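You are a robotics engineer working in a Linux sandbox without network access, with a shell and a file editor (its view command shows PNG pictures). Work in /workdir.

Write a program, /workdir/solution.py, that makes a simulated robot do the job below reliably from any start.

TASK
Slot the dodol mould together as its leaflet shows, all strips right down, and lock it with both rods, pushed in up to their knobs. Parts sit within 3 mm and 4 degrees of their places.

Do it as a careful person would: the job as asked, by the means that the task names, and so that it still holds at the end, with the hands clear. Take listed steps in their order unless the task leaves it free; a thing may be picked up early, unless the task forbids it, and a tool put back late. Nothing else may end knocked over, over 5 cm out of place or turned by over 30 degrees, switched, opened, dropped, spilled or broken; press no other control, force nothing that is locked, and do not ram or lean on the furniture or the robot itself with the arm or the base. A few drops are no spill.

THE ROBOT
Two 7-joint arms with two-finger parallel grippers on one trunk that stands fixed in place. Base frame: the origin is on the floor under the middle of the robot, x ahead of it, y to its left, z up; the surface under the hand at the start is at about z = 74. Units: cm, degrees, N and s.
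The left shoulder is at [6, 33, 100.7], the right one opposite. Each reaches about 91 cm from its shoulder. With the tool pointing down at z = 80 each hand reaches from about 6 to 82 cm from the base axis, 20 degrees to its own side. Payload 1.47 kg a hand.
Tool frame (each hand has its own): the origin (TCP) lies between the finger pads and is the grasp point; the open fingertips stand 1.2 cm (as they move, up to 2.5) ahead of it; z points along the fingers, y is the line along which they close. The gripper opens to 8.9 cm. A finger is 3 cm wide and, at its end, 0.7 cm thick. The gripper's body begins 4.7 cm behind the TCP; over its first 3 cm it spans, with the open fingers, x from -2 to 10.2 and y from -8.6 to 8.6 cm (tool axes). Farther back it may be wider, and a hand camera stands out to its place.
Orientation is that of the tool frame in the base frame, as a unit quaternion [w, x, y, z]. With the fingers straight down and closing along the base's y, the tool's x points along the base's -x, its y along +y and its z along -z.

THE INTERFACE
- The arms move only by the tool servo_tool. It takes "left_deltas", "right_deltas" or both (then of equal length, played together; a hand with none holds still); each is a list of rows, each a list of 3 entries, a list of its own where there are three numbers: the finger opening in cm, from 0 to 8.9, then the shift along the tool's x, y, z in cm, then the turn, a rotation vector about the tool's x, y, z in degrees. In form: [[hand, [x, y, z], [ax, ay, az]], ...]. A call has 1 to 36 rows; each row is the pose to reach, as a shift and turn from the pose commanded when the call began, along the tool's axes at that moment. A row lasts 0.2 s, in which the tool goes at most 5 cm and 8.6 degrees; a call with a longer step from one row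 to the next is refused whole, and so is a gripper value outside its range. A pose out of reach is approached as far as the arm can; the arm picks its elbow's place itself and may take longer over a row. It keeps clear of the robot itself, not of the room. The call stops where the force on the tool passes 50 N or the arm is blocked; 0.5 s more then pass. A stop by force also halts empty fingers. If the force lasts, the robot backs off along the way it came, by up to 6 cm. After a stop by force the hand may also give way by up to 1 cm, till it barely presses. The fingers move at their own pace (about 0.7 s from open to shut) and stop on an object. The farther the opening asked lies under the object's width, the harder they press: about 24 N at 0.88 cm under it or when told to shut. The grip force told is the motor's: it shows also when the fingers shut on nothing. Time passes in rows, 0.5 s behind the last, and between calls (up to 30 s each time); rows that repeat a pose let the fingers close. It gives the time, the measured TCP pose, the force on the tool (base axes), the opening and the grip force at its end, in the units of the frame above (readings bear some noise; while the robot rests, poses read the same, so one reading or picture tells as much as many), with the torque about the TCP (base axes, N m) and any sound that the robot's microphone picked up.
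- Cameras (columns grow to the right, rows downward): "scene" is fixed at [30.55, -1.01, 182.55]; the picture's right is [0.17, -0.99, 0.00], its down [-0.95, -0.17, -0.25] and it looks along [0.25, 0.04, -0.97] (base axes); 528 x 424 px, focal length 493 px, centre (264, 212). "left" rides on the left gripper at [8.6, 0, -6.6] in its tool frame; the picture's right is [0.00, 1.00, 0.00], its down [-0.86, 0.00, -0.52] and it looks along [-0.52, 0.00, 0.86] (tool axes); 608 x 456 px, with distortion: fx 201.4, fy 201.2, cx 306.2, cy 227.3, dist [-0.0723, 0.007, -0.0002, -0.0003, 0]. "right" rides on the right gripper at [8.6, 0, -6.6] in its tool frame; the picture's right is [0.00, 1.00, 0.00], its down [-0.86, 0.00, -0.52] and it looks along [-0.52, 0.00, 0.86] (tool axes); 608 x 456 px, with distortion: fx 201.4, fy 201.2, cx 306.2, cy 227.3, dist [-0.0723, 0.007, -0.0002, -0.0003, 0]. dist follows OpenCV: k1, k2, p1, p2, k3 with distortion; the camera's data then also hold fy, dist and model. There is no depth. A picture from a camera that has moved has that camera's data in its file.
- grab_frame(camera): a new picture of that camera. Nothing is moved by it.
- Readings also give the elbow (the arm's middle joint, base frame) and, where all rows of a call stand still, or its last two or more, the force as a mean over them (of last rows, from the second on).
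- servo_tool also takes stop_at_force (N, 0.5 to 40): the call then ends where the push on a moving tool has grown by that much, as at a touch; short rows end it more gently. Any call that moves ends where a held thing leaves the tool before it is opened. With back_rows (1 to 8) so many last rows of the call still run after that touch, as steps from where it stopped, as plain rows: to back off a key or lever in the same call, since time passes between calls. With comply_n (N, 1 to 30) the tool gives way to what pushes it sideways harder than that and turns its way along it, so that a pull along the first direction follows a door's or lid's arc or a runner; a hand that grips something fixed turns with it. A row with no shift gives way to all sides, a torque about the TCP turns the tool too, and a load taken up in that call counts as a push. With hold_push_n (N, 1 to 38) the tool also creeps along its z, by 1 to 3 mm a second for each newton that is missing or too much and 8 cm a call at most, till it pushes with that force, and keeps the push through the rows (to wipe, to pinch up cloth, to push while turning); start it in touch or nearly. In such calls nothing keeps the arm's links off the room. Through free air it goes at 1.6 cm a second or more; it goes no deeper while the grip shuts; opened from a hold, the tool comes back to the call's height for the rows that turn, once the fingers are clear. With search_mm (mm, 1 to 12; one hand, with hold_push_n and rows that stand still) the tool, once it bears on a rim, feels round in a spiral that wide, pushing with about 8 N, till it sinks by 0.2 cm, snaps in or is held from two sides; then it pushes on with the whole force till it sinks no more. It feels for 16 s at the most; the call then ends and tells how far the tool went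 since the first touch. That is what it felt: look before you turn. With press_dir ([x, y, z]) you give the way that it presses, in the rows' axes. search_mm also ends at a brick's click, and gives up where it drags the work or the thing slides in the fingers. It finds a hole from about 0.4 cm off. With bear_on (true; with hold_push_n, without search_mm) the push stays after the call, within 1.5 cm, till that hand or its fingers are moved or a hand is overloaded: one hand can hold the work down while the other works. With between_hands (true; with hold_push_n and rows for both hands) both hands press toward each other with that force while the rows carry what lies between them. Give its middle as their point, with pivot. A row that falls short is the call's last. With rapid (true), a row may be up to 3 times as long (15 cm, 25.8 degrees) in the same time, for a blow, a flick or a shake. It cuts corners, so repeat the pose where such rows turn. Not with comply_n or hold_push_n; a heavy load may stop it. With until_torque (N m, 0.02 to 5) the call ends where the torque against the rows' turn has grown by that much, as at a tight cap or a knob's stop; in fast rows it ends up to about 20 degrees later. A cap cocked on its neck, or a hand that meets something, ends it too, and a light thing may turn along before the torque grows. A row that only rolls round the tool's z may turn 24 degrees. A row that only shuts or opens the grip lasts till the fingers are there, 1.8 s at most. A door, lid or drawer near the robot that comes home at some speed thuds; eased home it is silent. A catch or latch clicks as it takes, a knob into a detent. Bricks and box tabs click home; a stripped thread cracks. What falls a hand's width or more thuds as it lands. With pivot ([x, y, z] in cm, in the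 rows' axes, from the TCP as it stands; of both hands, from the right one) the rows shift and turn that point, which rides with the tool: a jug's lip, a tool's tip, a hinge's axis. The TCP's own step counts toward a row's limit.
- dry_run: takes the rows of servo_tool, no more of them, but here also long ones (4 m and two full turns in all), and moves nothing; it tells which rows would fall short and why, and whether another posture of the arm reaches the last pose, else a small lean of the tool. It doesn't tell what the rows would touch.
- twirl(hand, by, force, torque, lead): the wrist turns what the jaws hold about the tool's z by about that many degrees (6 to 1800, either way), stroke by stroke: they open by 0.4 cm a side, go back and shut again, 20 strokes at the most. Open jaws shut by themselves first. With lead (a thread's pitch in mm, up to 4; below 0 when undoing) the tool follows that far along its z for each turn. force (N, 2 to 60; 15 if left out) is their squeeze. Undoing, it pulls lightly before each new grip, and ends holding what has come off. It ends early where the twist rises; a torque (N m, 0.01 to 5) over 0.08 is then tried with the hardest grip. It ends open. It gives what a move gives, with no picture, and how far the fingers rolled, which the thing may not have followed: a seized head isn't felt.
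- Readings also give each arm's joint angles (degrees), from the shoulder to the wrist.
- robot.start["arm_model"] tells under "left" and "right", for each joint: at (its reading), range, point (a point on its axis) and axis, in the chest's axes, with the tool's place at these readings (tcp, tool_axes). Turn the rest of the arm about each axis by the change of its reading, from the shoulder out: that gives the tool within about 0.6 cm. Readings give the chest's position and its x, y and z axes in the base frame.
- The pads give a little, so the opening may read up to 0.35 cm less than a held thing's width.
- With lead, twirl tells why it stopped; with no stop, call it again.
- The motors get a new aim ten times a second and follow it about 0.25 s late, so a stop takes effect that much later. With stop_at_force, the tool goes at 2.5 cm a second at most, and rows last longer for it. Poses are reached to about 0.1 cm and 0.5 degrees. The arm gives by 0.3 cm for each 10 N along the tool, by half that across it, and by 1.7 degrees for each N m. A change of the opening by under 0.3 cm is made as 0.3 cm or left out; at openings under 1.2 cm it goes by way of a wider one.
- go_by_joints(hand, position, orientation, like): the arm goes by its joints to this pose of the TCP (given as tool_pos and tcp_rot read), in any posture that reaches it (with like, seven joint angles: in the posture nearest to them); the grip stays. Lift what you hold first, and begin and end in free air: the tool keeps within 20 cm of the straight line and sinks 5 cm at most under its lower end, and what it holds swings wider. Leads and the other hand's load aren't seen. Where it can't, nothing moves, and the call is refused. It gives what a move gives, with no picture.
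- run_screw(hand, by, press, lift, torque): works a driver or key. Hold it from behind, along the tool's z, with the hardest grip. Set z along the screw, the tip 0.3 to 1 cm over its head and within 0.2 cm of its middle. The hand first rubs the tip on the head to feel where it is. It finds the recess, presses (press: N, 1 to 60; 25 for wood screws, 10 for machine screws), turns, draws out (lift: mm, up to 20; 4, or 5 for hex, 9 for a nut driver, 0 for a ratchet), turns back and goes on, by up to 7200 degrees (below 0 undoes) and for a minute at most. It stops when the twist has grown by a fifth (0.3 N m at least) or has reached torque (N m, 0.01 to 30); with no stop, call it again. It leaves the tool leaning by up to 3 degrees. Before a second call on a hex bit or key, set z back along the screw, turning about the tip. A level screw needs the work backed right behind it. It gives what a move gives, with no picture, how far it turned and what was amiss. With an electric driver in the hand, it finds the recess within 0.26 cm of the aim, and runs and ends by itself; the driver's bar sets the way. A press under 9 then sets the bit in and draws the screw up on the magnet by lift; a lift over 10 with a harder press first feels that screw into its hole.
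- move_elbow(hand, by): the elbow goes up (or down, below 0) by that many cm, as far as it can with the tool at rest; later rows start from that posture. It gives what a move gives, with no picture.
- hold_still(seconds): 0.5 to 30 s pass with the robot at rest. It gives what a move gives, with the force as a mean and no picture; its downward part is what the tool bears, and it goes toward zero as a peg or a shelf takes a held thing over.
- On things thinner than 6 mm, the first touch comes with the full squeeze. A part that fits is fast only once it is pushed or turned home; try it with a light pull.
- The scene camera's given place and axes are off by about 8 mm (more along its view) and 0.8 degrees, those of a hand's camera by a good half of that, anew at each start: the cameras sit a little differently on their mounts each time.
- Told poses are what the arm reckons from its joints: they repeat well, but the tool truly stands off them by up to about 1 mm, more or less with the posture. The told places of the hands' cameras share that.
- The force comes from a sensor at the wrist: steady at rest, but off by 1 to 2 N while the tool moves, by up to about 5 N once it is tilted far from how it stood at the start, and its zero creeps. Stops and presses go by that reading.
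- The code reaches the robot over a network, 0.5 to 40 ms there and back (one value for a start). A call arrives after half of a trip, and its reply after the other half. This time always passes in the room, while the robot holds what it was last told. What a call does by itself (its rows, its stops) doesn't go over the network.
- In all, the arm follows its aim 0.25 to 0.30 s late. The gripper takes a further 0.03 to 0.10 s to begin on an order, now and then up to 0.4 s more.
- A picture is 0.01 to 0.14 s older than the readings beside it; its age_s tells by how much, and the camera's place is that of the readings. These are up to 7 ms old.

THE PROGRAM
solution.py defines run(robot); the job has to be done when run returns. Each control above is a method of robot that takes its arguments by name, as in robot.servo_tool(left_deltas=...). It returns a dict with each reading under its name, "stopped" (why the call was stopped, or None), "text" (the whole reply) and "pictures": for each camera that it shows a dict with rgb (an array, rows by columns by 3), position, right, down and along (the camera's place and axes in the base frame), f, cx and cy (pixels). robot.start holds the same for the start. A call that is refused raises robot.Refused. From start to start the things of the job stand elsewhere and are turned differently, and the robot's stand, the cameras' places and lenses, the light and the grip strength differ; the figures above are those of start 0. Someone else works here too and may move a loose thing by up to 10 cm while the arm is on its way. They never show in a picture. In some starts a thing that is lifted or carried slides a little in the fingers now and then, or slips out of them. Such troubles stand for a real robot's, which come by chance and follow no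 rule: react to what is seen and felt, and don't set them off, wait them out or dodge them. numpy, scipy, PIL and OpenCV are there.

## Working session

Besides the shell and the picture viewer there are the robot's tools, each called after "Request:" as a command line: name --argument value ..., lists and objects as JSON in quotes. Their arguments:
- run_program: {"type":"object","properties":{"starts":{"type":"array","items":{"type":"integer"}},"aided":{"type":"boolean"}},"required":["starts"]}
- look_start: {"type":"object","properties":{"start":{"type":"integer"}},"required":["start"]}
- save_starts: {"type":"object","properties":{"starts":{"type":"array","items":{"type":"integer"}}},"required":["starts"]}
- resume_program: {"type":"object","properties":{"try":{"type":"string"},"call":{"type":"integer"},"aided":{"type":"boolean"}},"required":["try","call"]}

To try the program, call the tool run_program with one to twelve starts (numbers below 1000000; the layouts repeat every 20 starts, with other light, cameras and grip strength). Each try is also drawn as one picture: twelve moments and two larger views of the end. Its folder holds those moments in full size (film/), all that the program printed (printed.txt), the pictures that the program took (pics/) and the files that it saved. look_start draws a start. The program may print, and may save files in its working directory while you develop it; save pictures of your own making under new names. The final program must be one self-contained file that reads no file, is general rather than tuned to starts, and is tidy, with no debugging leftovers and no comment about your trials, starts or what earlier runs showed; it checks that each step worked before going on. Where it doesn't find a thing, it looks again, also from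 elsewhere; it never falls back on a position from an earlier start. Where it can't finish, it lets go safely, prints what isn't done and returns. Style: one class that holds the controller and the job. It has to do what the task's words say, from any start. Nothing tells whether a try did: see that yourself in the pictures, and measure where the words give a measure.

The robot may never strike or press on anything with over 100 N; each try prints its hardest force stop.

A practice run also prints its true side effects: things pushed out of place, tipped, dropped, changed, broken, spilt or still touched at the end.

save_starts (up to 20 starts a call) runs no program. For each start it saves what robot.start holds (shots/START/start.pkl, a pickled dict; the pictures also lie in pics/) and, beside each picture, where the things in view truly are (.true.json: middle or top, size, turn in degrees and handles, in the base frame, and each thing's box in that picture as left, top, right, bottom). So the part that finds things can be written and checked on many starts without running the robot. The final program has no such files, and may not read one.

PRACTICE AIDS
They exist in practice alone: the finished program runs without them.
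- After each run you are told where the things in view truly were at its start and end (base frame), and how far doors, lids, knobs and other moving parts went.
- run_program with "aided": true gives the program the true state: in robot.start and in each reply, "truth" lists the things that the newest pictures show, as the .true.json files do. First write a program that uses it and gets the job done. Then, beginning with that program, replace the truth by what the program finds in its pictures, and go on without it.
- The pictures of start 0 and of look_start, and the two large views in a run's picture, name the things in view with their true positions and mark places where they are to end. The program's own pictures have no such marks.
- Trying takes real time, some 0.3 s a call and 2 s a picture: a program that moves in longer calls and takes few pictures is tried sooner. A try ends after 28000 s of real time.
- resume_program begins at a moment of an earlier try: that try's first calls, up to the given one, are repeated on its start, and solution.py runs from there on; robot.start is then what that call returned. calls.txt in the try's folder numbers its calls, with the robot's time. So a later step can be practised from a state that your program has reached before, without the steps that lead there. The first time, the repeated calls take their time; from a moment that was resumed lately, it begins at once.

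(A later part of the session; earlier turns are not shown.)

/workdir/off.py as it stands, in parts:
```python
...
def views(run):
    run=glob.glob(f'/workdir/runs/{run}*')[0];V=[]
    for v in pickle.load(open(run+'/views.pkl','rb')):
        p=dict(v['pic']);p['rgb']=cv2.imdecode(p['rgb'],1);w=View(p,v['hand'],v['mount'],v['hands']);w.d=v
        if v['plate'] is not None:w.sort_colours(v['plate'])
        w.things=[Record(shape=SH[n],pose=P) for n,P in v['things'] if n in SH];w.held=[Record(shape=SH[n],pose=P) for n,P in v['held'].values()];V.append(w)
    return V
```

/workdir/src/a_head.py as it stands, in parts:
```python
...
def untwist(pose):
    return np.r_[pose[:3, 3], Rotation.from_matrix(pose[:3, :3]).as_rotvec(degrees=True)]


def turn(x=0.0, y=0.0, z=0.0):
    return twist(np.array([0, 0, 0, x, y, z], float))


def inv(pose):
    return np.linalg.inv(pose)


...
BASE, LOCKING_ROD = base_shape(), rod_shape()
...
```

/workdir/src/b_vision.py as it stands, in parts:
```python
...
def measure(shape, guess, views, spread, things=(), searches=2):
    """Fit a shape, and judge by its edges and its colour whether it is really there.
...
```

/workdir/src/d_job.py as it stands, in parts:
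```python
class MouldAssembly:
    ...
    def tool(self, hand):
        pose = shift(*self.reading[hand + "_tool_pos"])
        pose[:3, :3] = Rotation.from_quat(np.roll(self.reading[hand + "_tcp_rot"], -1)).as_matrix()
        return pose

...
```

```bash
cd /workdir && sed -n 431,1000p src/d_job.py
```

```text
        found = max(tries, key=lambda one: (one.likely, one.share))
        log('   sight', len(tries), found.count, '%.2f %.2f' % (found.share, found.coloured), untwist(inv(tool @ load.place) @ found.pose))  #DEV
        if not found.likely:
            raise Setback(f"the {load.shape.name} is not seen in the fingers")
        load.place = inv(tool) @ found.pose

    def reach_round(self, hand, part, k, slack, views, deeper=0.0):
        """Bring open fingers round a part, and deeper if nothing stops them. Tells how far short they stay."""
        grip, width = self.ways[part.shape].grips[k], self.ways[part.shape].widths[k]
        self.opening[hand] = width + slack
        self.go(hand, part.pose @ grip @ shift(z=-5))
        touched = self.feel(hand, part.pose @ grip @ shift(z=deeper), 5)
        self.relocate(part, views + [self.snap(hand)])
        miss = untwist(inv(self.tool(hand)) @ part.pose @ grip)
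        log('   grip miss', miss, touched, self.tool(hand)[:3, 3])  #DEV
        if abs(miss[0]) > 1 or abs(miss[1]) > slack / 2 or miss[2] > 1.2:
            raise Setback(f"the fingers did not get round the {part.shape.name}")
        lift = 0.08 + FINGERTIP - fingertip(width + slack) if touched or deeper else 0
        self.go(hand, self.aim[hand] @ twist(miss * [0, 1, 0, 0, 0, 1]) @ shift(z=-lift))
        return miss[2]

    def grip(self, hand, part, k, slack):
        """Shut the fingers that stand round a part."""
        grip, width = self.ways[part.shape].grips[k], self.ways[part.shape].widths[k]
        place = twist(untwist(inv(self.tool(hand)) @ part.pose @ grip) * [1, 0, 1, 0, 1, 0]) @ inv(grip)
        self.set_fingers(hand, 0)
        log('   shut', self.gap(hand), self.reading[hand + '_wrist_force'], self.reading[hand + '_wrist_torque'])  #DEV
        if not max(width - 0.45, 0.12) < self.gap(hand) < width + 0.2:
            self.set_fingers(hand, width + slack)
            raise Setback(f"the fingers did not close on the {part.shape.name}")
        self.held[hand] = Record(shape=part.shape, place=place, width=width, gap=self.gap(hand), next_poses=[])

    def bearing_finger(self, hand):
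        """Press lightly on what stopped the open fingers. Tells the side on which it lies."""
        start, before = self.aim[hand], self.reading[hand + "_wrist_torque"]
        self.play(hand, [start @ shift(z=0.6)] * 3)
        lever = np.cross(-start[:3, 2], np.subtract(self.reading[hand + "_wrist_torque"], before))
        log('   bearing', lever, self.reading[hand + '_wrist_force'])  #DEV
        self.go(hand, start @ shift(z=-6))
        return start[:3, 1] * np.sign(lever @ start[:3, 1])

    def touch(self, shape, pose, spot, way, force, beyond):
        """Push on a spot of a part with shut fingertips, up to a force or a distance. Tells which hand did."""
        turns = np.array([pointing(heading, lean) for heading in range(0, 360, 15) for lean in (0, 15, 30)])
        tools = shift(*spot - 5 * way) @ turns @ shift(z=-FINGERTIP)
        awry = 5 * (1 + tools[:, 2, 2]) + np.abs(tools[:, :3, 1] @ pose[:3, 0])
        for side, k in cheapest_pairs(np.array([strain(hand, tools, shift(*5 * way) @ tools) + awry for hand in HANDS])):
            hand, tool, gap = HANDS[side], tools[k], clearance(tools[k], hand_boxes(0)[:2], pose, shape.boxes).min()
            if self.fits(shift(*(gap - 0.3) * way) @ tool, 0, 0):
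                log('TOUCH', hand, untwist(tool), gap)  #DEV
                self.opening[hand] = 0
                self.travel(hand, tool)
                self.feel(hand, shift(*(gap + beyond) * way) @ tool, force)
                return hand
        raise Setback(f"no hand gets at the {shape.name}")

    def drag(self, part, obstacle=(0, 0, 0)):
        """Drag a part sideways by its top: away from an obstacle, off what props it up, or into the open."""
        top = part.pose[:3, np.abs(part.pose[2, :3]).argmax()]
        wanted, across = top * np.sign(top[2]) - obstacle, unit(np.cross(UP, part.pose[:3, 0]))

        def merit(way):
            moved = shift(*2 * way) @ part.pose
            gaps = [clearance(moved, part.shape.boxes, thing.pose, thing.shape.boxes).min() for thing in self.things(but=part)]
            return min(gaps + [6]) + 20 * way @ wanted

        way = max(across, -across, key=merit)
        log('DRAG', part.shape.name, way)  #DEV
        hand = self.touch(part.shape, part.pose, part.pose[:3, 3], -UP, 3, 0.8)
        self.play(hand, [self.aim[hand]] * 2 + glide(self.aim[hand], shift(*2.1 * way) @ self.aim[hand], 0.3), hold_push_n=5)
        self.go(hand, shift(z=4) @ self.aim[hand])
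        raise Setback(f"a {part.shape.name} had to be drawn into the open")

    def release(self, hand, slack):
        """Let a part go, and draw the hand back from it."""
        load, self.held[hand] = self.held[hand], None
        self.set_fingers(hand, load.width + slack)
        self.go(hand, self.aim[hand] @ shift(z=-6))

    def unthread(self, hand):
        """If a hand holds a rod that is in a post's hole, draw it out."""
        load = self.held[hand]
        if load.shape is LOCKING_ROD:
            rod = self.tool(hand) @ load.place
            shaft = carry(inv(self.base.pose) @ rod, np.linspace(*ends(LOCKING_ROD), 57))
            holes = [(x, -POST_OUTER, HOLE_HEIGHT) for x in (-LONG_WALL_AT, LONG_WALL_AT)]
            gaps = np.linalg.norm(shaft[:, None] - holes, axis=2).min(1)
            if gaps.min() < 0.7:
                self.feel(hand, shift(*-rod[:3, 0] * (ROD - gaps.argmin() / 2 + 1.5)) @ self.aim[hand], 15)

    def pick(self, part, hand, k):
        """Take a part up. Round a rod or a flat strip the fingers go down till they touch."""
        grip, flat = self.ways[part.shape].grips[k], self.ways[part.shape].widths[k] == STRIP_HEIGHT
        log('PICK', part.shape.name, part.pose[:3, 3], hand, untwist(grip))  #DEV
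        self.opening[hand] = WIDE_OPEN
        if self.winding(hand) > 65:
            self.unwind(hand)
        self.travel(hand, shift(z=4) @ part.pose @ grip @ shift(z=-5))
        views = [self.snap(hand)]
        self.relocate(part, views)
        self.tried.append((part.pose @ grip)[:3, 3])
        short = self.reach_round(hand, part, k, TAKING, views, 0.7 if flat or part.shape is LOCKING_ROD else 0)
        if flat and short > 0:
            self.drag(part, self.bearing_finger(hand))
        if short > 0.6:
            raise Setback(f"the fingers did not get down round the {part.shape.name}")
        self.grip(hand, part, k, TAKING)
        self.loose.remove(part)
        self.unthread(hand)
        self.go(hand, shift(z=3) @ self.aim[hand])
        log('   lifted', self.gap(hand), self.reading[hand + '_wrist_force'], self.reading[hand + '_wrist_torque'])  #DEV

    def lay_down(self, hand):
        """Put a held part down beside the base, and let it go."""
        load, middle = self.held[hand], self.base.pose[:3, 3]
        tools = np.array([pointing(heading, lean) for heading in range(0, 360, 15) for lean in range(0, 50, 6)])
        parts = tools @ load.place
        tools[:, :3, 3] = middle + [-3, SIDE[hand] * 31, 10] - parts[:, :3, 3]
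        costs = strain(hand, tools, shift(z=-9) @ tools) + np.abs(parts[:, :3, 0]) @ [0, 3, 20]
        log('LAY DOWN', hand, costs.min())  #DEV
        self.travel(hand, tools[costs.argmin()] if np.isfinite(costs.min()) else self.rest(hand))
        self.feel(hand, shift(z=TABLE - 0.3 - self.lowest(hand, self.aim[hand])) @ self.aim[hand], 4)
        self.release(hand, TAKING)

    def hand_over(self, giver, k, pose):
        taker, load = OTHER[giver], self.held[giver]
        grip = self.ways[load.shape].grips[k]
        log('HANDOVER', giver, untwist(pose), untwist(grip))  #DEV
        self.travel(giver, pose @ inv(load.place))
        self.opening[taker] = self.ways[load.shape].widths[k] + PASSING
        self.travel(taker, pose @ grip @ shift(z=-8))
        views = [self.snap(taker), self.snap(giver)]
        self.sight(giver, views)
        part = Record(shape=load.shape, pose=self.tool(giver) @ load.place)
        if self.reach_round(taker, part, k, PASSING, views) > 0.6:
            raise Setback(f"the {taker} hand did not get round the {load.shape.name}")
        self.grip(taker, part, k, PASSING)
        self.release(giver, PASSING)
        log('   handed', self.gap(taker), self.reading[taker + '_wrist_force'], self.reading[taker + '_wrist_torque'])  #DEV

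    def fetch(self, seat):
        """Get a part into a grip that can seat it. Tells the hand, and the part's pose on the base."""
        seating = self.seating_costs(seat)
        if not any(self.held.values()):
            self.pick(*self.pick_plan(seat, seating))
        for _ in range(4):
            hand = "left" if self.held["left"] else "right"
            grip, width = inv(self.held[hand].place), self.held[hand].width
            costs, poses = self.seatings(hand, seat, grip[None], [width], 0)
            if np.isfinite(costs[0]):
                return hand, poses[0]
            plan = (self.handover_plan(hand, seat.shape, grip, width, seating, 1)
                    or self.handover_plan(hand, seat.shape, grip, width, seating, 2))
            if not plan:
                break
            self.hand_over(hand, *plan)
        raise Setback(f"no grip was found that seats the {seat.shape.name}")

    # ------------------------------------------------------------ seating parts

    def survey_work(self, hand, views):
        """Measure the base and the part that a hand holds over it."""
        load = self.held[hand]
        self.follow_base(views, [Record(shape=load.shape, pose=self.tool(hand) @ load.place)])
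        self.sight(hand, views)

    def line_up(self, hand, target, look, point=(0, 0, 0)):
        """Bring the held part to a pose over the base, by what `look` shows, and one of its points exactly."""
        load = self.held[hand]
        for _ in range(4):
            if self.feel(hand, self.base.pose @ target @ inv(load.place), 8):
                raise Setback(f"the {load.shape.name} met something on its way")
            self.survey_work(hand, look())
            goal, part = self.base.pose @ target, self.tool(hand) @ load.place
            miss = untwist(inv(goal) @ part)
            log('   line up', miss)  #DEV
            if np.abs(miss[:3]).max() < 0.35 and np.abs(miss[4:]).max() < 0.45 and abs(miss[3]) < 1.2:
                break
        self.nudge(hand, self.tool(hand)[:3, 3] + carry(goal, point) - carry(part, point))

    def slot_in(self, hand, home):
        """Lower a strip into its slots."""
        other, load, pose = OTHER[hand], self.held[hand], self.base.pose @ home
        drop = 0.5 + (COMB_TOP - FLOOR if load.shape.length == LONG else STRIP_HEIGHT)
        self.travel(hand, pose @ way_in(load.shape) @ inv(load.place))
        load.next_poses = [pose @ inv(load.place)]
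        points = carry(pose, list(product(np.linspace(*ends(load.shape)[:, 0], 7), [0], (0, 3.5, 7))))
        self.survey_work(hand, [self.watch(other, points, pose[:3, 1]), self.snap(hand)])
        for force in (10, 14, 20):
            self.line_up(hand, home @ shift(z=drop), lambda: [self.snap(other), self.snap(hand)])
            over = self.aim[hand]
            self.feel(hand, shift(z=-drop - 0.2) @ over, force)
            height = (inv(self.base.pose @ home) @ self.tool(hand) @ load.place)[2, 3]
            log('   lowered %.2f' % height, self.reading[hand + '_wrist_force'], self.reading[hand + '_wrist_torque'])  #DEV
            if height < 0.3:
                return
            self.go(hand, over)
        raise Setback(f"the {load.shape.name} does not go down")

    def push_in(self, hand, home):
        """Thread a rod through both its posts, up to its knob."""
        other, load = OTHER[hand], self.held[hand]

        def look():
            rod = self.tool(hand) @ load.place
            points = carry(rod, list(product(np.linspace(-6, ROD / 2 + 3, 8), [0], (0, -3))))
            sides = [np.cross(rod[:3, 0], UP), UP][::1 if self.aim[other][2, 3] < TABLE + 14 else -1]
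            return [self.watch(other, points, across) for across in sides] + [self.snap(hand)]

        def advance(goal, force):
            rod = self.tool(hand) @ load.place
            way = goal - (inv(self.base.pose @ home) @ rod)[0, 3]
            touched = self.feel(hand, shift(*rod[:3, 0] * way) @ self.aim[hand], force)
            left = goal - (inv(self.base.pose @ home) @ self.tool(hand) @ load.place)[0, 3]
            log('   advanced', touched, '%.2f' % left, self.reading[hand + '_wrist_force'], self.reading[hand + '_wrist_torque'])  #DEV
            if left > 1:
                raise Setback("the rod does not go in")

        start = home @ way_in(LOCKING_ROD)
        self.travel(hand, shift(z=3) @ self.base.pose @ start @ inv(load.place))
        load.next_poses = [self.base.pose @ start @ inv(load.place)]
        self.survey_work(hand, look())
        self.line_up(hand, start, look, (ROD / 2, 0, 0))
        load.next_poses = []
        self.travel(other, self.rest(other))
        advance(-2, 7)
        load.next_poses = [self.base.pose @ home @ inv(load.place)]
        self.line_up(hand, home @ shift(x=-2), look)
        advance(0.45, 5)

    def misfit(self, seat, views):
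        """How far each end of a seated part lies from its place, in the part's own frame."""
        spread = [0.5, 0.1, 0.1, 0.01, 0.3, 0.3] if seat.shape is LOCKING_ROD else [0.2, 0.15, 0.4, 1.5, 2, 0.6]
        found = measure(seat.shape, seat.pose, views, spread, self.things(but=seat))
        off = carry(inv(seat.pose) @ found.pose, ends(seat.shape)) - ends(seat.shape)
        log('   misfit', found.count, '%.2f %.2f' % (found.share, found.coloured), off.ravel())  #DEV
        return off if found.likely and found.share > 0.42 and np.abs(off[:, 1]).max() < 0.35 and np.abs(off).max() < 1.5 else None

    def is_home(self, seat, off):
        return off is not None and (-off[0, 0] if seat.shape is LOCKING_ROD else off[:, 2].max()) < HOME

    def press(self, seat, off):
        """Press a strip down where it stands high, or a rod in by its knob."""
        pose = seat.pose @ shift(*off.mean(0))
        if seat.shape is LOCKING_ROD:
            way = seat.pose[:3, 0]
            hand = self.touch(seat.shape, pose, carry(pose, [-ROD / 2, 0, -0.7]), way, 5, 0.4 - off[0, 0])
        else:
            along, way = np.diff(off[:, 2])[0] / (off[:, 2].max() + 0.1) * (seat.shape.length / 2 - 4), -UP
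            hand = self.touch(seat.shape, pose, carry(pose, [along, 0, STRIP_HEIGHT / 2]), way, 15, 2 + off[:, 2].max())
        self.go(hand, shift(*-4 * way) @ self.aim[hand])

    def inspect(self, seat):
        """Pictures of a seat, from its side and from above."""
        points = carry(seat.pose, list(product(np.linspace(*ends(seat.shape)[:, 0], 7), [0], (-1, 1))))
        return [self.watch(hand, points, across) for hand, across in zip(HANDS, (seat.pose[:3, 1], UP))]

    def settle(self, seat, views=None):
        """Make sure that a part is right home in its seat."""
        for attempt in range(4):
            views = self.inspect(seat) if attempt or not views else views
            self.follow_base(views)
            off = self.misfit(seat, views)
            if self.is_home(seat, off):
                seat.done = True
                return
            if off is not None and attempt:
                self.press(seat, off)
        seat.pose = None
        raise Setback(f"a {seat.shape.name} is not right in its seat")

    def install(self, seat):
        """Fetch a part, put it into its seat and let it go."""
        hand, home = self.fetch(seat)
        (self.push_in if seat.shape is LOCKING_ROD else self.slot_in)(hand, home)
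        seat.pose = self.base.pose @ seat.seat
        self.release(hand, LEAVING)
        self.opening[hand] = WIDE_OPEN
        self.go(hand, shift(z=3) @ self.aim[hand])
        self.settle(seat, [self.snap(OTHER[hand]), self.snap(hand)])

    def review(self):
        """Look at the finished mould from all round. The rods and short strips hold the long ones down."""
        outline = carry(self.base.pose, list(product((-8, 8), (-14, 14), [5])))
        views = [self.look(hand, outline, self.base.pose[:3, 3] + np.multiply(eye, [1, SIDE[hand], 1]))
                 for hand in HANDS for eye in ((-14, 4, 20), (-2, 15, 22))]
        self.follow_base(views)
        for seat in self.seats:
            if seat.shape.length != LONG and not self.is_home(seat, self.misfit(seat, views)):
                seat.done = False
                self.settle(seat)

    # ------------------------------------------------------------ the job

    def withdraw(self, lay_down):
        """Draw the hands back from the work, and if so told, lay down what they hold."""
        for hand in sorted(HANDS, key=lambda hand: bool(self.held[hand])):
            if self.held[hand]:
                self.held[hand].next_poses = []
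                self.unthread(hand)
                if lay_down:
                    self.lay_down(hand)
            else:
                self.play(hand, glide(self.aim[hand], self.aim[hand] @ shift(z=-4)))
            self.travel(hand, self.rest(hand))

    def take_stock(self, step):
        """Find out how things stand. Each step looks from other places."""
        if not self.plate:
            self.find_base()
        free = [hand for hand in HANDS if not self.held[hand]]
        if len(free) == 1:
            self.recover_base(self.overlook(free[0], ((8, 3), (0, -7)), step))
        else:
            self.survey(step)

    def assemble(self):
        """Fill the seats in their order. After a setback, draw back, look again and go on."""
        failures = 0
        for step in range(MOST_SETBACKS):
            try:
                if step:
                    self.withdraw(lay_down=failures >= 3)
                else:
                    for hand in HANDS:
                        self.swing(hand, self.rest(hand))
                self.take_stock(step)
                for seat in self.seats:
                    if not seat.done:
                        (self.install if seat.pose is None else self.settle)(seat)
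                        failures, self.tried = 0, []
                return self.review()
            except (Setback, self.robot.Refused) as setback:
                log('SETBACK', setback)  #DEV
                print("Setback:", setback)
                failures += 1
                if failures == PATIENCE:
                    break

    def run(self):
        self.assemble()
        for _ in range(3):
            try:
                self.withdraw(lay_down=True)
                break
            except (Setback, self.robot.Refused) as setback:
                log('SETBACK', setback)  #DEV
                print("Setback:", setback)
        missing = [seat.shape.name for seat in self.seats if not seat.done]
        log('RESULT', missing)  #DEV
        print("Not in place: " + ", ".join(missing) if missing else "The mould is slotted together and locked.")


def run(robot):
    MouldAssembly(robot).run()
```

```bash
cd /workdir && cat sum.sh && ls runs | tail -20 && grep -n -A40 "PICK locking" runs/018_start30/log.txt | grep -v "pic \|view " | head -150
```

```text
#!/bin/sh
# short digest of runs: ./sum.sh 018
for d in /workdir/runs/$1*; do echo "== $d"; grep -E 'SETB|DRAG|TOUCH|LAY|RESULT|bearing' $d/log.txt | cut -c1-130 | head -${2:-12}; echo "lowered: $(grep lowered $d/log.txt | awk '{printf "%s ",$3}') adv: $(grep advanced $d/log.txt | awk '{printf "%s ",$4}') $(tail -1 $d/log.txt)"; done
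009_start11
009_start17
010_start13
011_start0
012_start11
013_start16
014_start16
015_start16
015_start5
016_start5
017_start20
017_start24
017_start28
017_start31
018_start20
018_start21
018_start30
018_start31
018_start33
018_start37
```

```bash
cd /workdir && cat t15.py && cat off.py
```

```text
from off import *
V=views(sys.argv[1]);ims=[]
for i in map(int,sys.argv[2:]):
    v=V[i];print(i,v.hand,'tool',v.hands[0][0][:3,3],v.hands[0][0][:3,2],'t',v.d['time'])
    ims.append(draw(v,v.held+v.things,sc=1))
while len(ims)%2: ims.append(ims[0]*0)
cv2.imwrite('tmp/a.png',np.vstack([np.hstack(ims[i:i+2]) for i in range(0,len(ims),2)]))
# offline helpers
import pickle,time,sys,glob
exec(''.join(open(f).read() for f in sorted(glob.glob('/workdir/src/[a-c]_*.py'))))
np.set_printoptions(precision=2,suppress=True,linewidth=180)
NM={'mould base':BASE,'long mould wall':LONG_WALL,'long divider':LONG_DIVIDER,'short mould wall':SHORT_WALL,'short divider':SHORT_DIVIDER,'locking rod':LOCKING_ROD}
log=lambda *a:None;DEBUG=log
def toolof(r,h):
    T=shift(*r[h+'_tool_pos']);T[:3,:3]=Rotation.from_quat(np.roll(r[h+'_tcp_rot'],-1)).as_matrix();return T
def thing(t):
    s=NM[t['name']];c=list(t['centre']);yaw=t['yaw']
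    if s is BASE: c[2]=74;yaw+=90
    if s is LOCKING_ROD: yaw+=180
    return Record(shape=s,pose=shift(*c)@turn(z=yaw)@turn(x=t['tilt']),tilt=t['tilt'])
def load(run):
    L=pickle.load(open(f'/workdir/runs/{run}/log.pkl','rb'));V=[];T={}
    for v in L:
        p=dict(v['pic']);p['rgb']=cv2.imdecode(p['rgb'],1);h=v['hand'];r=v['last']
        hands=[(toolof(r,k),hand_boxes(r[k+'_finger_gap'])[:-1 if k==h else None],.5) for k in HANDS]
        w=View(p,h,np.eye(4),hands);w.tag=v['tag'];V.append(w)
        for t in v['truth']:
            if t['name'] in NM:T[tuple(t['centre'])]=t
    return V,[thing(t) for t in T.values()]
def draw(view,things,others=(),sc=2):
    im=cv2.resize(view.lens['rgb'][...,::-1],None,fx=sc,fy=sc,interpolation=cv2.INTER_CUBIC)
    for t in things:
        eye=carry(inv(t.pose),view.pose[:3,3]);p=rod_outline(eye)[0] if t.shape is LOCKING_ROD else t.shape.points
        ok=view.sees(carry(t.pose,p),[o for o in list(things)+list(others) if o is not t])
        if t.shape is not LOCKING_ROD: ok&=~hidden(eye,p+.4*unit(eye-p),np.eye(4),t.shape.boxes,.025)
        for u in view.project(carry(t.pose,p[ok]))[0]:cv2.circle(im,tuple(int(a) for a in (u*sc+(sc-1)/2)*8),9,(0,255,0),-1,cv2.LINE_AA,3)
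    return im
SH={s.name:s for s in NM.values()}
def views(run):
    run=glob.glob(f'/workdir/runs/{run}*')[0];V=[]
    for v in pickle.load(open(run+'/views.pkl','rb')):
        p=dict(v['pic']);p['rgb']=cv2.imdecode(p['rgb'],1);w=View(p,v['hand'],v['mount'],v['hands']);w.d=v
        if v['plate'] is not None:w.sort_colours(v['plate'])
        w.things=[Record(shape=SH[n],pose=P) for n,P in v['things'] if n in SH];w.held=[Record(shape=SH[n],pose=P) for n,P in v['held'].values()];V.append(w)
    return V
```

```bash
cd /workdir && ls runs/018_start30/ && grep -n "PICK rod" runs/018_start30/log.txt && awk '/PICK rod/{f=1} f' runs/018_start30/log.txt | grep -v "view \| base \|survey" | cut -c1-170 | head -150
```

```text
calls.txt
film
film.png
log.txt
pics
printed.txt
solution.py
views.pkl
403:577.3 PICK rod [64.21 27.   75.58] left [  4.2   0.    1.7 180.    0.    0. ]
463:689.0 PICK rod [64.37 23.26 75.62] left [  4.2   0.    1.7 180.    0.    0. ]
559:901.3 PICK rod [ 64.44 -27.58  76.55] right [  4.2   0.    1.7 180.    0.    0. ]
577.3 PICK rod [64.21 27.   75.58] left [  4.2   0.    1.7 180.    0.    0. ]
582.6   pic 106 left call 318
582.6    relocate rod 81 0.65 0.98 [-0.11 -0.03 -0.03 -0.   -0.07  0.12]
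588.3    astray left [ 0.02  0.01 -0.77 -0.11 -0.03  0.25] stopped in row 20 (left hand): the force on the tool changed by as much as was asked; the commanded pose now li
588.3   pic 107 left call 321
588.3    relocate rod 126 0.66 0.88 [ 0.01 -0.05 -0.03 -0.    0.01 -0.35]
588.3    grip miss [-0.01  0.06  0.1   0.11  0.01  0.1 ] True [68.31 27.16 77.32]
590.5    shut 0.75 [-0.3, 0.2, -0.6] [-0.03, -0.05, 0.0]
591.7    lifted 0.75 [-0.6, 0.5, -0.7] [-0.07, -0.08, 0.0]
591.7 HANDOVER left [56.    1.64 92.    0.    0.   60.  ] [-14.34   0.     1.35 179.01  -0.    18.82]
603.9   pic 108 right call 328
603.9   pic 109 left call 329
603.9    sight 1 74 0.77 0.89 [-0.05  0.    0.06 -0.   -1.59  0.24]
609.0   pic 110 right call 332
609.0    relocate rod 118 0.71 0.92 [-0.01 -0.01  0.1   0.    0.26  0.02]
609.0    grip miss [ 0.01 -0.01 -0.18 -0.12 -0.25  0.04] False [ 49.02 -10.93  93.01]
611.4    shut 1.45 [-1.2, 1.3, 0.9] [-0.18, -0.08, 0.03]
614.1    handed 1.45 [-0.8, 1.2, 1.0] [-0.2, -0.08, -0.04]
622.7    astray left [ 0.15 -0.01  0.11  0.04 -0.17 -0.36] None [-0.5, 0.4, -0.7] 8.84
622.7   pic 111 left call 339
625.8   pic 112 left call 341
625.8   pic 113 right call 342
625.8    sight 1 160 0.65 0.97 [ 0.09 -0.03  0.06 -0.    1.09 -0.01]
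630.8   pic 114 left call 345
630.8 UNWIND left [91.4, 52.6, -50.0, 91.1, -4.0, 25.2, 66.7]
639.2    unwound [-7.1, 5.4, -9.7, 108.4, 1.3, 66.4, -17.4]
644.8    astray left [-0.19 -0.18  0.37  0.51 -0.08 -0.04] None [-0.8, 0.6, -0.9] 8.84
645.9   pic 115 left call 351
645.9   pic 116 right call 352
645.9    sight 1 164 0.67 0.98 [-0.01  0.05  0.05 -0.   -0.21  0.11]
645.9    line up [ 0.08 -0.03  0.02  0.26 -0.09  0.09]
653.9    astray left [ 0.32 -0.01  0.02 -0.23  0.23  0.46] None [-0.6, 0.4, -0.5] 8.84
674.9    advanced False 0.09 [-1.3, 1.3, 0.9] [-0.23, -0.16, -0.07]
679.3    astray left [ 0.11 -0.12  0.21  0.46  0.   -0.23] None [-0.3, 0.0, -0.6] 8.84
679.3   pic 117 left call 365
681.3   pic 118 left call 367
681.3   pic 119 right call 368
681.3    sight 1 142 0.84 0.98 [ 0.03 -0.04 -0.01 -0.    0.45  0.05]
681.3    line up [0.13 0.03 0.03 0.26 0.37 0.08]
684.9    astray right [-0.31  0.06 -0.05  0.27 -0.07  0.03] None [-2.0, -2.6, 1.2] 1.45
684.9    advanced False 0.42 [-2.0, -2.6, 1.2] [-0.18, -0.11, -0.02]
687.8    astray right [ 0.4  -0.1   0.07  0.01  0.16 -0.06] None [-1.2, 1.3, 0.7] 2.32
689.0   pic 120 left call 374
689.0   pic 121 right call 375
689.0    misfit 124 0.83 0.99 [-0.02 -0.1  -0.12 -0.02 -0.09 -0.18]
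689.0 PICK rod [64.37 23.26 75.62] left [  4.2   0.    1.7 180.    0.    0. ]
692.5   pic 122 left call 377
692.5    relocate rod 81 0.60 0.97 [-0.08  0.   -0.05 -0.   -0.11  0.27]
698.2    astray left [ 0.03  0.01 -0.77 -0.23 -0.    0.17] stopped in row 20 (left hand): the force on the tool changed by as much as was asked; the commanded pose now li
698.2   pic 123 left call 380
698.2    relocate rod 126 0.62 0.87 [-0.02 -0.06 -0.04 -0.   -0.01 -0.33]
698.2    grip miss [-0.05  0.08  0.11  0.23  0.01  0.17] True [68.52 23.47 77.34]
700.3    shut 0.75 [0.0, 0.3, -0.1] [-0.04, 0.01, 0.0]
701.5    lifted 0.81 [-0.1, 0.2, -0.5] [-0.02, -0.02, 0.0]
701.5 HANDOVER left [56.    1.64 92.    0.    0.   60.  ] [-14.34   0.     1.35 179.01  -0.    18.82]
711.5   pic 124 right call 387
711.5   pic 125 left call 388
711.5    sight 1 80 0.52 0.89 [-0.07 -0.   -0.6   0.   -6.42  0.7 ]
716.9   pic 126 right call 391
716.9    relocate rod 122 0.47 0.90 [ 0.   -0.   -0.01 -0.   -0.02  0.  ]
716.9    grip miss [0.02 0.07 0.01 0.33 0.01 0.08] False [ 48.87 -10.96  91.17]
719.2    shut 0.0 [-1.0, 1.3, 0.2] [-0.19, -0.12, -0.05]
720.6 SETBACK the fingers did not close on the rod
732.8    astray left [ 0.15  0.11 -0.04 -0.31 -0.08 -0.25] None [-0.1, 0.6, -0.5] 0.81
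736.8   pic 127 right call 400
740.0   pic 128 right call 402
740.0 HANDOVER left [56.    1.67 92.    0.    0.   75.  ] [-13.85   0.     1.4  180.     0.     0.  ]
757.0   pic 129 right call 407
757.0   pic 130 left call 408
757.0    sight 1 76 0.52 0.83 [ 0.03 -0.02 -0.15 -0.   -0.4   0.17]
762.2   pic 131 right call 411
762.2    relocate rod 116 0.44 0.84 [ 0.   -0.01 -0.01 -0.   -0.    0.03]
762.2    grip miss [ 0.04 -0.01 -0.01  0.11  0.28  0.1 ] False [ 52.38 -11.66  93.07]
764.6    shut 0.0 [-0.5, 1.5, 0.6] [-0.22, -0.07, 0.02]
765.9 SETBACK the fingers did not close on the rod
783.1   pic 132 right call 421
786.5   pic 133 right call 423
786.5 HANDOVER left [56.    1.68 92.    0.    0.   75.  ] [-13.85   0.     1.4  180.     0.     0.  ]
803.6   pic 134 right call 428
803.6   pic 135 left call 429
803.6    sight 1 82 0.62 0.88 [ 0.36  0.03 -0.4   0.   -5.31 -0.2 ]
808.7   pic 136 right call 432
808.7    relocate rod 121 0.61 0.91 [ 0.   -0.01 -0.04 -0.   -0.1   0.03]
808.7    grip miss [ 0.08 -0.01  0.01  0.22  0.29 -0.2 ] False [ 52.3  -11.41  91.51]
811.1    shut 1.48 [-1.0, 1.5, 0.3] [-0.19, -0.08, 0.01]
813.6    handed 1.48 [-0.6, 1.5, 0.3] [-0.24, -0.08, 0.0]
821.8    astray left [-0.19 -0.06  0.12  0.23  0.03  0.1 ] None [0.0, 0.4, -0.1] 8.87
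822.5   pic 137 left call 440
826.0   pic 138 left call 442
826.0   pic 139 right call 443
826.0    sight 1 156 0.62 0.96 [-0.23 -0.08 -0.14 -0.   -0.27 -0.17]
830.7   pic 140 left call 446
833.3   pic 141 left call 448
833.3   pic 142 right call 449
833.3    sight 1 157 0.51 0.95 [-0.12 -0.07  0.05 -0.   -0.68  0.39]
833.3    line up [-0.16 -0.18  0.07 -0.24 -0.88  0.25]
837.0   pic 143 left call 452
839.7   pic 144 left call 454
839.7   pic 145 right call 455
839.7    sight 1 153 0.53 0.93 [-0.02  0.06  0.02  0.   -0.18  0.07]
839.7    line up [-0.05  0.03  0.05 -0.29 -0.34  0.15]
849.1    astray right [-4.85  0.03  0.13 -0.29 -0.01  0.08] stopped in row 9 (right hand): the force on the tool changed by as much as was asked; the commanded pose now l
849.1    advanced True 24.18 [-0.6, 1.8, 0.4] [-0.3, -0.08, 0.01]
849.1 SETBACK the rod does not go in
850.0    astray left [ 0.12 -0.02  0.12 -0.34 -0.11 -0.  ] None [0.1, 0.4, -0.4] 8.87
853.5 LAY DOWN right 0.7604173572858702
865.3    astray right [ 0.03  0.02 -1.08 -0.11  0.11 -0.11] stopped in row 9 (right hand): the force on the tool changed by as much as was asked; the commanded pose now l
874.3    astray left [-0.03  0.03 -0.22 -0.21 -0.18 -0.14] None [0.1, 0.8, 0.0] 8.87
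874.3   pic 146 left call 470
877.5   pic 147 left call 472
881.7   pic 148 left call 474
885.9   pic 149 left call 476
889.9   pic 150 right call 478
892.9   pic 151 right call 480
896.9   pic 152 right call 482
901.3   pic 153 right call 484
901.3    misfit 387 0.34 0.00 [-0.02 -0.07 -0.18 -0.02 -0.13 -0.46]
901.3 PICK rod [ 64.44 -27.58  76.55] right [  4.2   0.    1.7 180.    0.    0. ]
909.2   pic 154 right call 486
909.2    relocate rod 81 0.69 1.00 [-0.04 -0.   -0.04  0.   -0.08 -0.09]
910.4    astray right [ 0.02  0.05  0.11  0.23 -0.53 -0.3 ] None [-0.8, 1.6, 0.2] 2.41
914.7   pic 155 right call 489
914.7    relocate rod 120 0.70 0.91 [ 0.   -0.01 -0.    0.   -0.08  0.04]
914.7    grip miss [-0.04 -0.03 -0.69  0.23 -0.18 -0.09] False [ 68.64 -27.62  77.52]
917.1    shut 0.75 [-0.6, 1.4, 0.0] [-0.21, -0.09, 0.02]
918.2    lifted 0.75 [-0.7, 1.3, 0.0] [-0.19, -0.11, 0.02]
918.2 HANDOVER right [56.    1.71 92.   59.64  7.85 13.6 ] [10.    1.67 -0.3  80.    0.    0.  ]
922.2    astray right [ 0.16  0.03  0.1  -0.29  0.38  0.03] None [-0.5, 0.8, 1.0] 0.75
927.0   pic 156 left call 495
927.0   pic 157 right call 496
927.0    sight 1 74 0.83 0.90 [-0.03  0.01  0.11 -0.   -0.11 -0.24]
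932.2   pic 158 left call 499
932.2    relocate rod 95 0.81 0.83 [ 0.    0.   -0.    0.    0.03 -0.02]
932.2    grip miss [ 0.04 -0.04  0.03 -0.2   0.04 -0.13] False [65.51  5.29 93.31]
934.8    shut 0.81 [0.5, -0.4, 1.0] [-0.17, 0.09, 0.05]
937.4    handed 0.81 [0.1, 0.8, 0.2] [-0.07, 0.0, -0.02]
937.4 HANDOVER left [56.    1.71 92.   80.18 80.18 61.52] [-13.85   1.38  -0.24  80.     0.     0.  ]
948.0   pic 159 right call 507
948.0   pic 160 left call 508
948.0    sight 1 58 0.78 0.80 [-0.06  0.23  0.11 -0.    0.33  2.58]
953.2   pic 161 right call 511
953.2    relocate rod 94 0.84 0.87 [ 0.11  0.02 -0.    0.   -0.11 -0.83]
953.2    grip miss [ 0.16  0.02 -0.31 -0.   -0.8   0.12] False [ 56.24 -12.27  92.89]
955.5    shut 1.48 [-1.5, 1.1, 0.4] [-0.18, -0.13, 0.01]
958.2    handed 1.48 [-0.6, 1.3, 0.6] [-0.21, -0.09, 0.03]
966.0   pic 162 left call 518
968.5   pic 163 left call 520
968.5   pic 164 right call 521
968.5    sight 1 155 0.67 0.96 [-0.06 -0.34  0.07  0.    0.25 -1.01]
973.1   pic 165 left call 524
```

```bash
cd /workdir && python3 t15.py 018_start30 124 125 126 143 144 145
```

```text
124 right tool [ 47.98 -12.29 101.17] [ 0.11  0.18 -0.98] t 711.5
125 left tool [58.14  5.24 93.95] [-0.  0. -1.] t 711.5
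126 right tool [ 48.87 -10.96  91.17] [ 0.16  0.27 -0.95] t 716.9
143 left tool [ 40.53 -20.38  87.34] [ 0.71 -0.   -0.71] t 837.0
144 left tool [ 57.15 -17.5   85.04] [ 0.5  -0.   -0.87] t 839.7
145 right tool [ 62.82 -39.34  81.46] [ 0.01 -0.02 -1.  ] t 839.7
```

View /workdir/tmp/a.png

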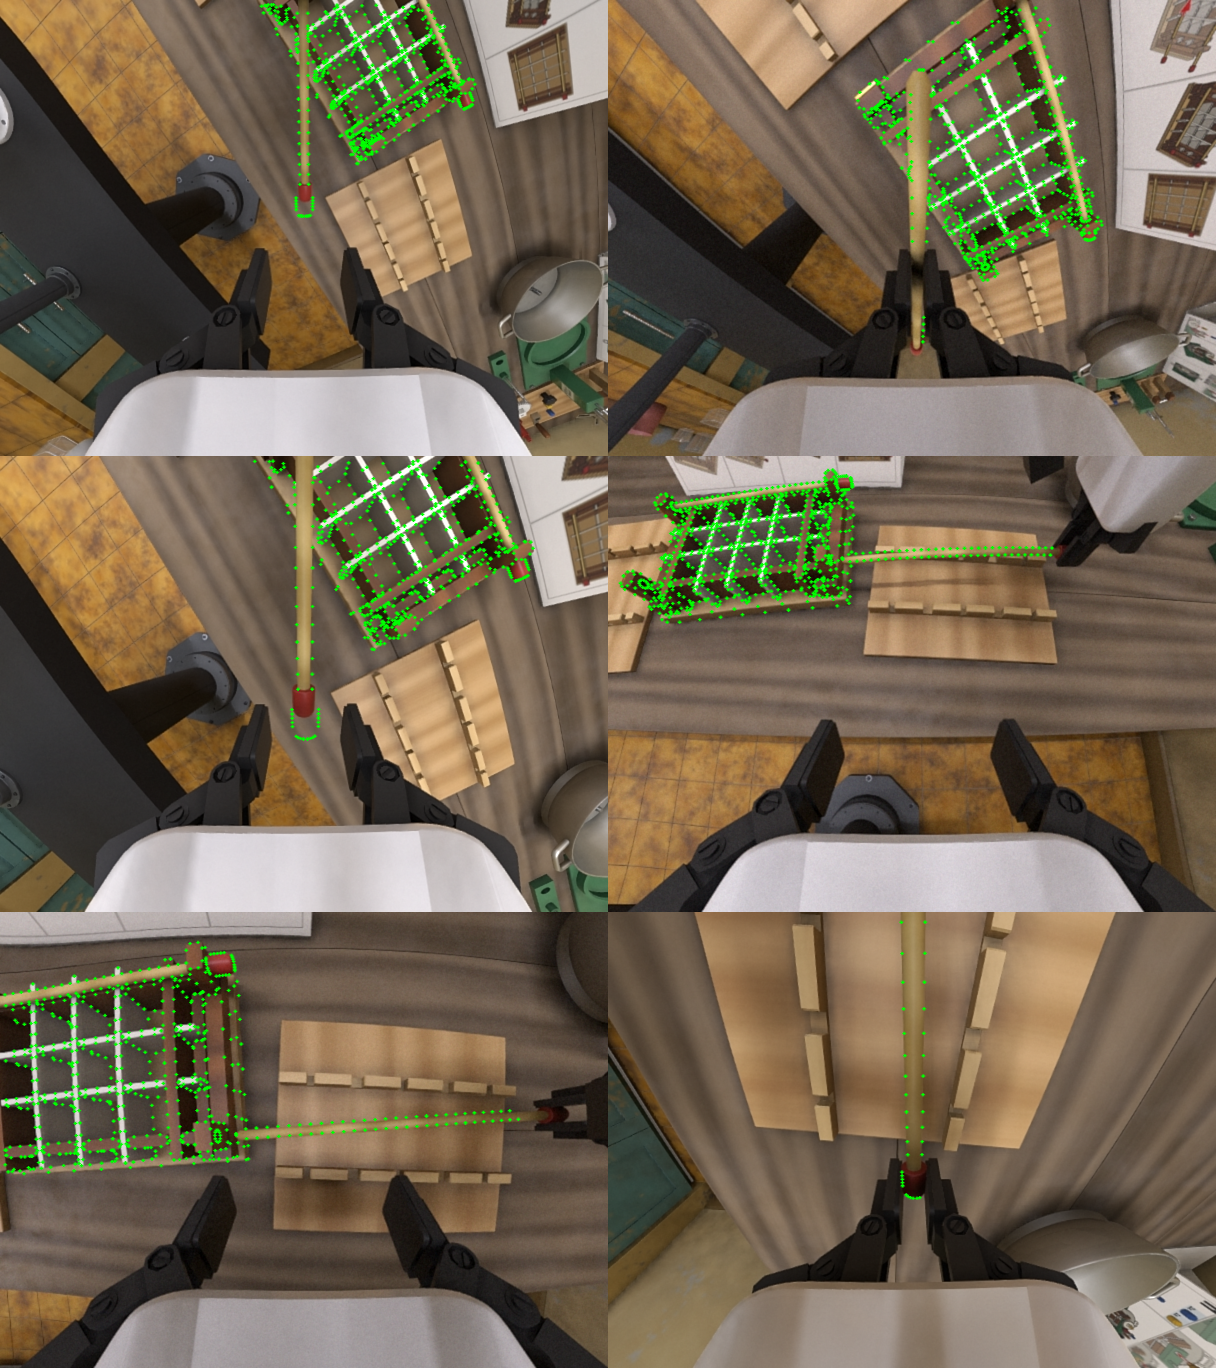

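```bash
cd /workdir && cat > t17.py <<'E'
from off import *
V=views('018_start30')
def test(ids,hand):
    vs=[V[i] for i in ids]
    own=[v for v in vs if v.hand==hand][0]; tool=own.hands[0][0]
    pose=own.held[0].pose; place=inv(tool)@pose; things=own.things
    squeezed=np.abs(place[1,:3]); spread=np.r_[0.7-0.5*squeezed,0.8+2.5*squeezed]; spread[3]*=.01
    print(ids,'spread',spread)
    for sw in (0,6,-6,13,-13,22,-22):
        t=time.time()
        f=measure(LOCKING_ROD,tool@turn(y=sw)@place,vs,spread,things)
        g=measure(LOCKING_ROD,f.pose,vs,spread,things)
        print(sw,f.count,'%.2f %.2f'%(f.share,f.coloured),untwist(inv(pose)@f.pose),'| %.2f'%g.share,untwist(inv(pose)@g.pose),'%.2fs'%(time.time()-t))
test([124,125],'left');test([108,109],'left');test([143,144,145],'right');test([140,141,142],'right')
E
python3 t17.py
```

```text
[124, 125] spread [0.7  0.2  0.7  0.01 3.3  0.8 ]
0 80 0.52 0.89 [-0.07 -0.   -0.6   0.   -6.42  0.7 ] | 0.70 [ -0.27   0.02  -1.99   0.07 -16.22   0.5 ] 0.09s
6 86 0.70 0.92 [  0.13   0.02  -1.59  -0.03 -13.19   0.48] | 0.70 [ -0.12   0.02  -1.82  -0.02 -15.26   0.47] 0.08s
-6 76 0.51 0.89 [-0.07 -0.01 -0.05  0.03 -1.91  0.78] | 0.52 [-0.04 -0.   -0.66  0.05 -5.    0.78] 0.07s
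13 87 0.54 0.86 [  1.71   0.02  -1.78  -0.06 -17.75   0.58] | 0.53 [  1.65   0.02  -1.81  -0.06 -18.29   0.6 ] 0.08s
-13 76 0.40 0.86 [-1.01 -0.01  0.48  0.11 10.41  1.08] | 0.42 [-1.2  -0.04  0.8   0.16  4.99  0.95] 0.08s
22 87 0.52 0.87 [  1.55   0.01  -1.91  -0.12 -19.1    0.63] | 0.53 [  1.56   0.01  -1.93  -0.12 -18.84   0.6 ] 0.08s
-22 82 0.37 0.88 [-0.44 -0.01  0.85  0.25 18.36  1.27] | 0.39 [-0.51 -0.    0.56  0.25 18.57  1.28] 0.08s
[108, 109] spread [0.7  0.2  0.7  0.01 3.3  0.8 ]
0 74 0.77 0.89 [-0.05  0.    0.06 -0.   -1.59  0.24] | 0.77 [-0.05  0.    0.07  0.   -1.69  0.24] 0.07s
6 77 0.73 0.88 [-0.26  0.   -0.21 -0.01 -3.41  0.25] | 0.76 [-0.06  0.    0.07 -0.02 -1.75  0.24] 0.07s
-6 74 0.77 0.89 [-0.04  0.    0.05  0.01 -1.32  0.24] | 0.77 [-0.05  0.    0.07  0.01 -1.66  0.24] 0.07s
13 79 0.56 0.83 [ 1.6  -0.01 -0.74 -0.04 -7.15  0.33] | 0.58 [ 1.79  0.   -0.34 -0.04 -5.2   0.31] 0.07s
-13 72 0.69 0.87 [ 0.35 -0.    0.7   0.03  1.95  0.3 ] | 0.77 [-0.05  0.    0.06  0.04 -1.53  0.24] 0.07s
22 87 0.52 0.87 [  0.39  -0.07  -2.05  -0.18 -18.56   0.95] | 0.51 [  0.39  -0.07  -2.09  -0.18 -18.46   0.93] 0.07s
-22 83 0.47 0.84 [-1.64 -0.09 -0.19 -0.09 17.71 -0.49] | 0.47 [-1.98 -0.09 -0.62 -0.11 16.91 -0.59] 0.07s
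[143, 144, 145] spread [0.7  0.2  0.7  0.01 3.3  0.8 ]
0 151 0.53 0.93 [-0.03  0.07  0.01 -0.   -0.16  0.09] | 0.53 [-0.03  0.07  0.01 -0.   -0.17  0.09] 0.12s
6 153 0.53 0.93 [-0.03  0.07  0.01 -0.03 -0.19  0.1 ] | 0.53 [-0.03  0.07  0.01 -0.03 -0.17  0.1 ] 0.11s
-6 155 0.51 0.94 [0.1  0.03 0.01 0.03 0.54 0.06] | 0.52 [ 0.16  0.03 -0.06  0.03  1.05  0.05] 0.11s
13 158 0.35 0.58 [ 0.88  0.    0.9  -0.02 -7.26 -0.23] | 0.50 [ 0.49  0.05 -0.02 -0.03 -0.35  0.14] 0.11s
-13 155 0.43 0.48 [-0.56  0.13 -2.79  0.07 10.84  0.14] | 0.40 [ 0.57  0.11 -2.29  0.09 13.58  0.39] 0.11s
22 158 0.29 0.35 [ -0.04   0.33   4.05  -0.3  -23.14   1.1 ] | 0.29 [  0.78   0.26   1.96  -0.3  -26.65   1.27] 0.11s
-22 157 0.37 0.51 [-1.94  0.05 -3.86  0.01 25.07 -0.41] | 0.38 [-1.9   0.06 -3.92 -0.01 25.43 -0.5 ] 0.12s
[140, 141, 142] spread [0.7  0.2  0.7  0.01 3.3  0.8 ]
0 157 0.51 0.95 [-0.12 -0.07  0.05 -0.   -0.69  0.41] | 0.51 [-0.12 -0.07  0.05 -0.   -0.68  0.42] 0.12s
6 159 0.48 0.94 [ 0.63 -0.07  0.04 -0.01 -1.01  0.47] | 0.47 [ 1.19 -0.07  0.03 -0.01 -0.97  0.48] 0.11s
-6 155 0.52 0.59 [ 0.24 -0.08 -0.82 -0.02  0.25 -0.03] | 0.51 [ 0.24 -0.08 -0.82 -0.02  0.23 -0.03] 0.11s
13 165 0.45 0.75 [ 1.13 -0.03  0.08 -0.   -4.94  0.35] | 0.44 [ 2.09 -0.08  0.2  -0.02  0.34  0.51] 0.12s
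-13 157 0.43 0.50 [-0.41 -0.02 -2.72  0.   11.23  0.34] | 0.42 [ 0.55 -0.03 -2.25  0.02 13.4   0.64] 0.12s
22 157 0.31 0.32 [ -0.43   0.25   4.12  -0.21 -24.56   1.44] | 0.31 [ -0.3    0.25   3.97  -0.22 -23.68   1.43] 0.12s
-22 160 0.37 0.51 [-1.22 -0.11 -4.69 -0.15 23.47 -0.44] | 0.43 [-0.73 -0.11 -4.84 -0.16 23.26 -0.48] 0.12s
```

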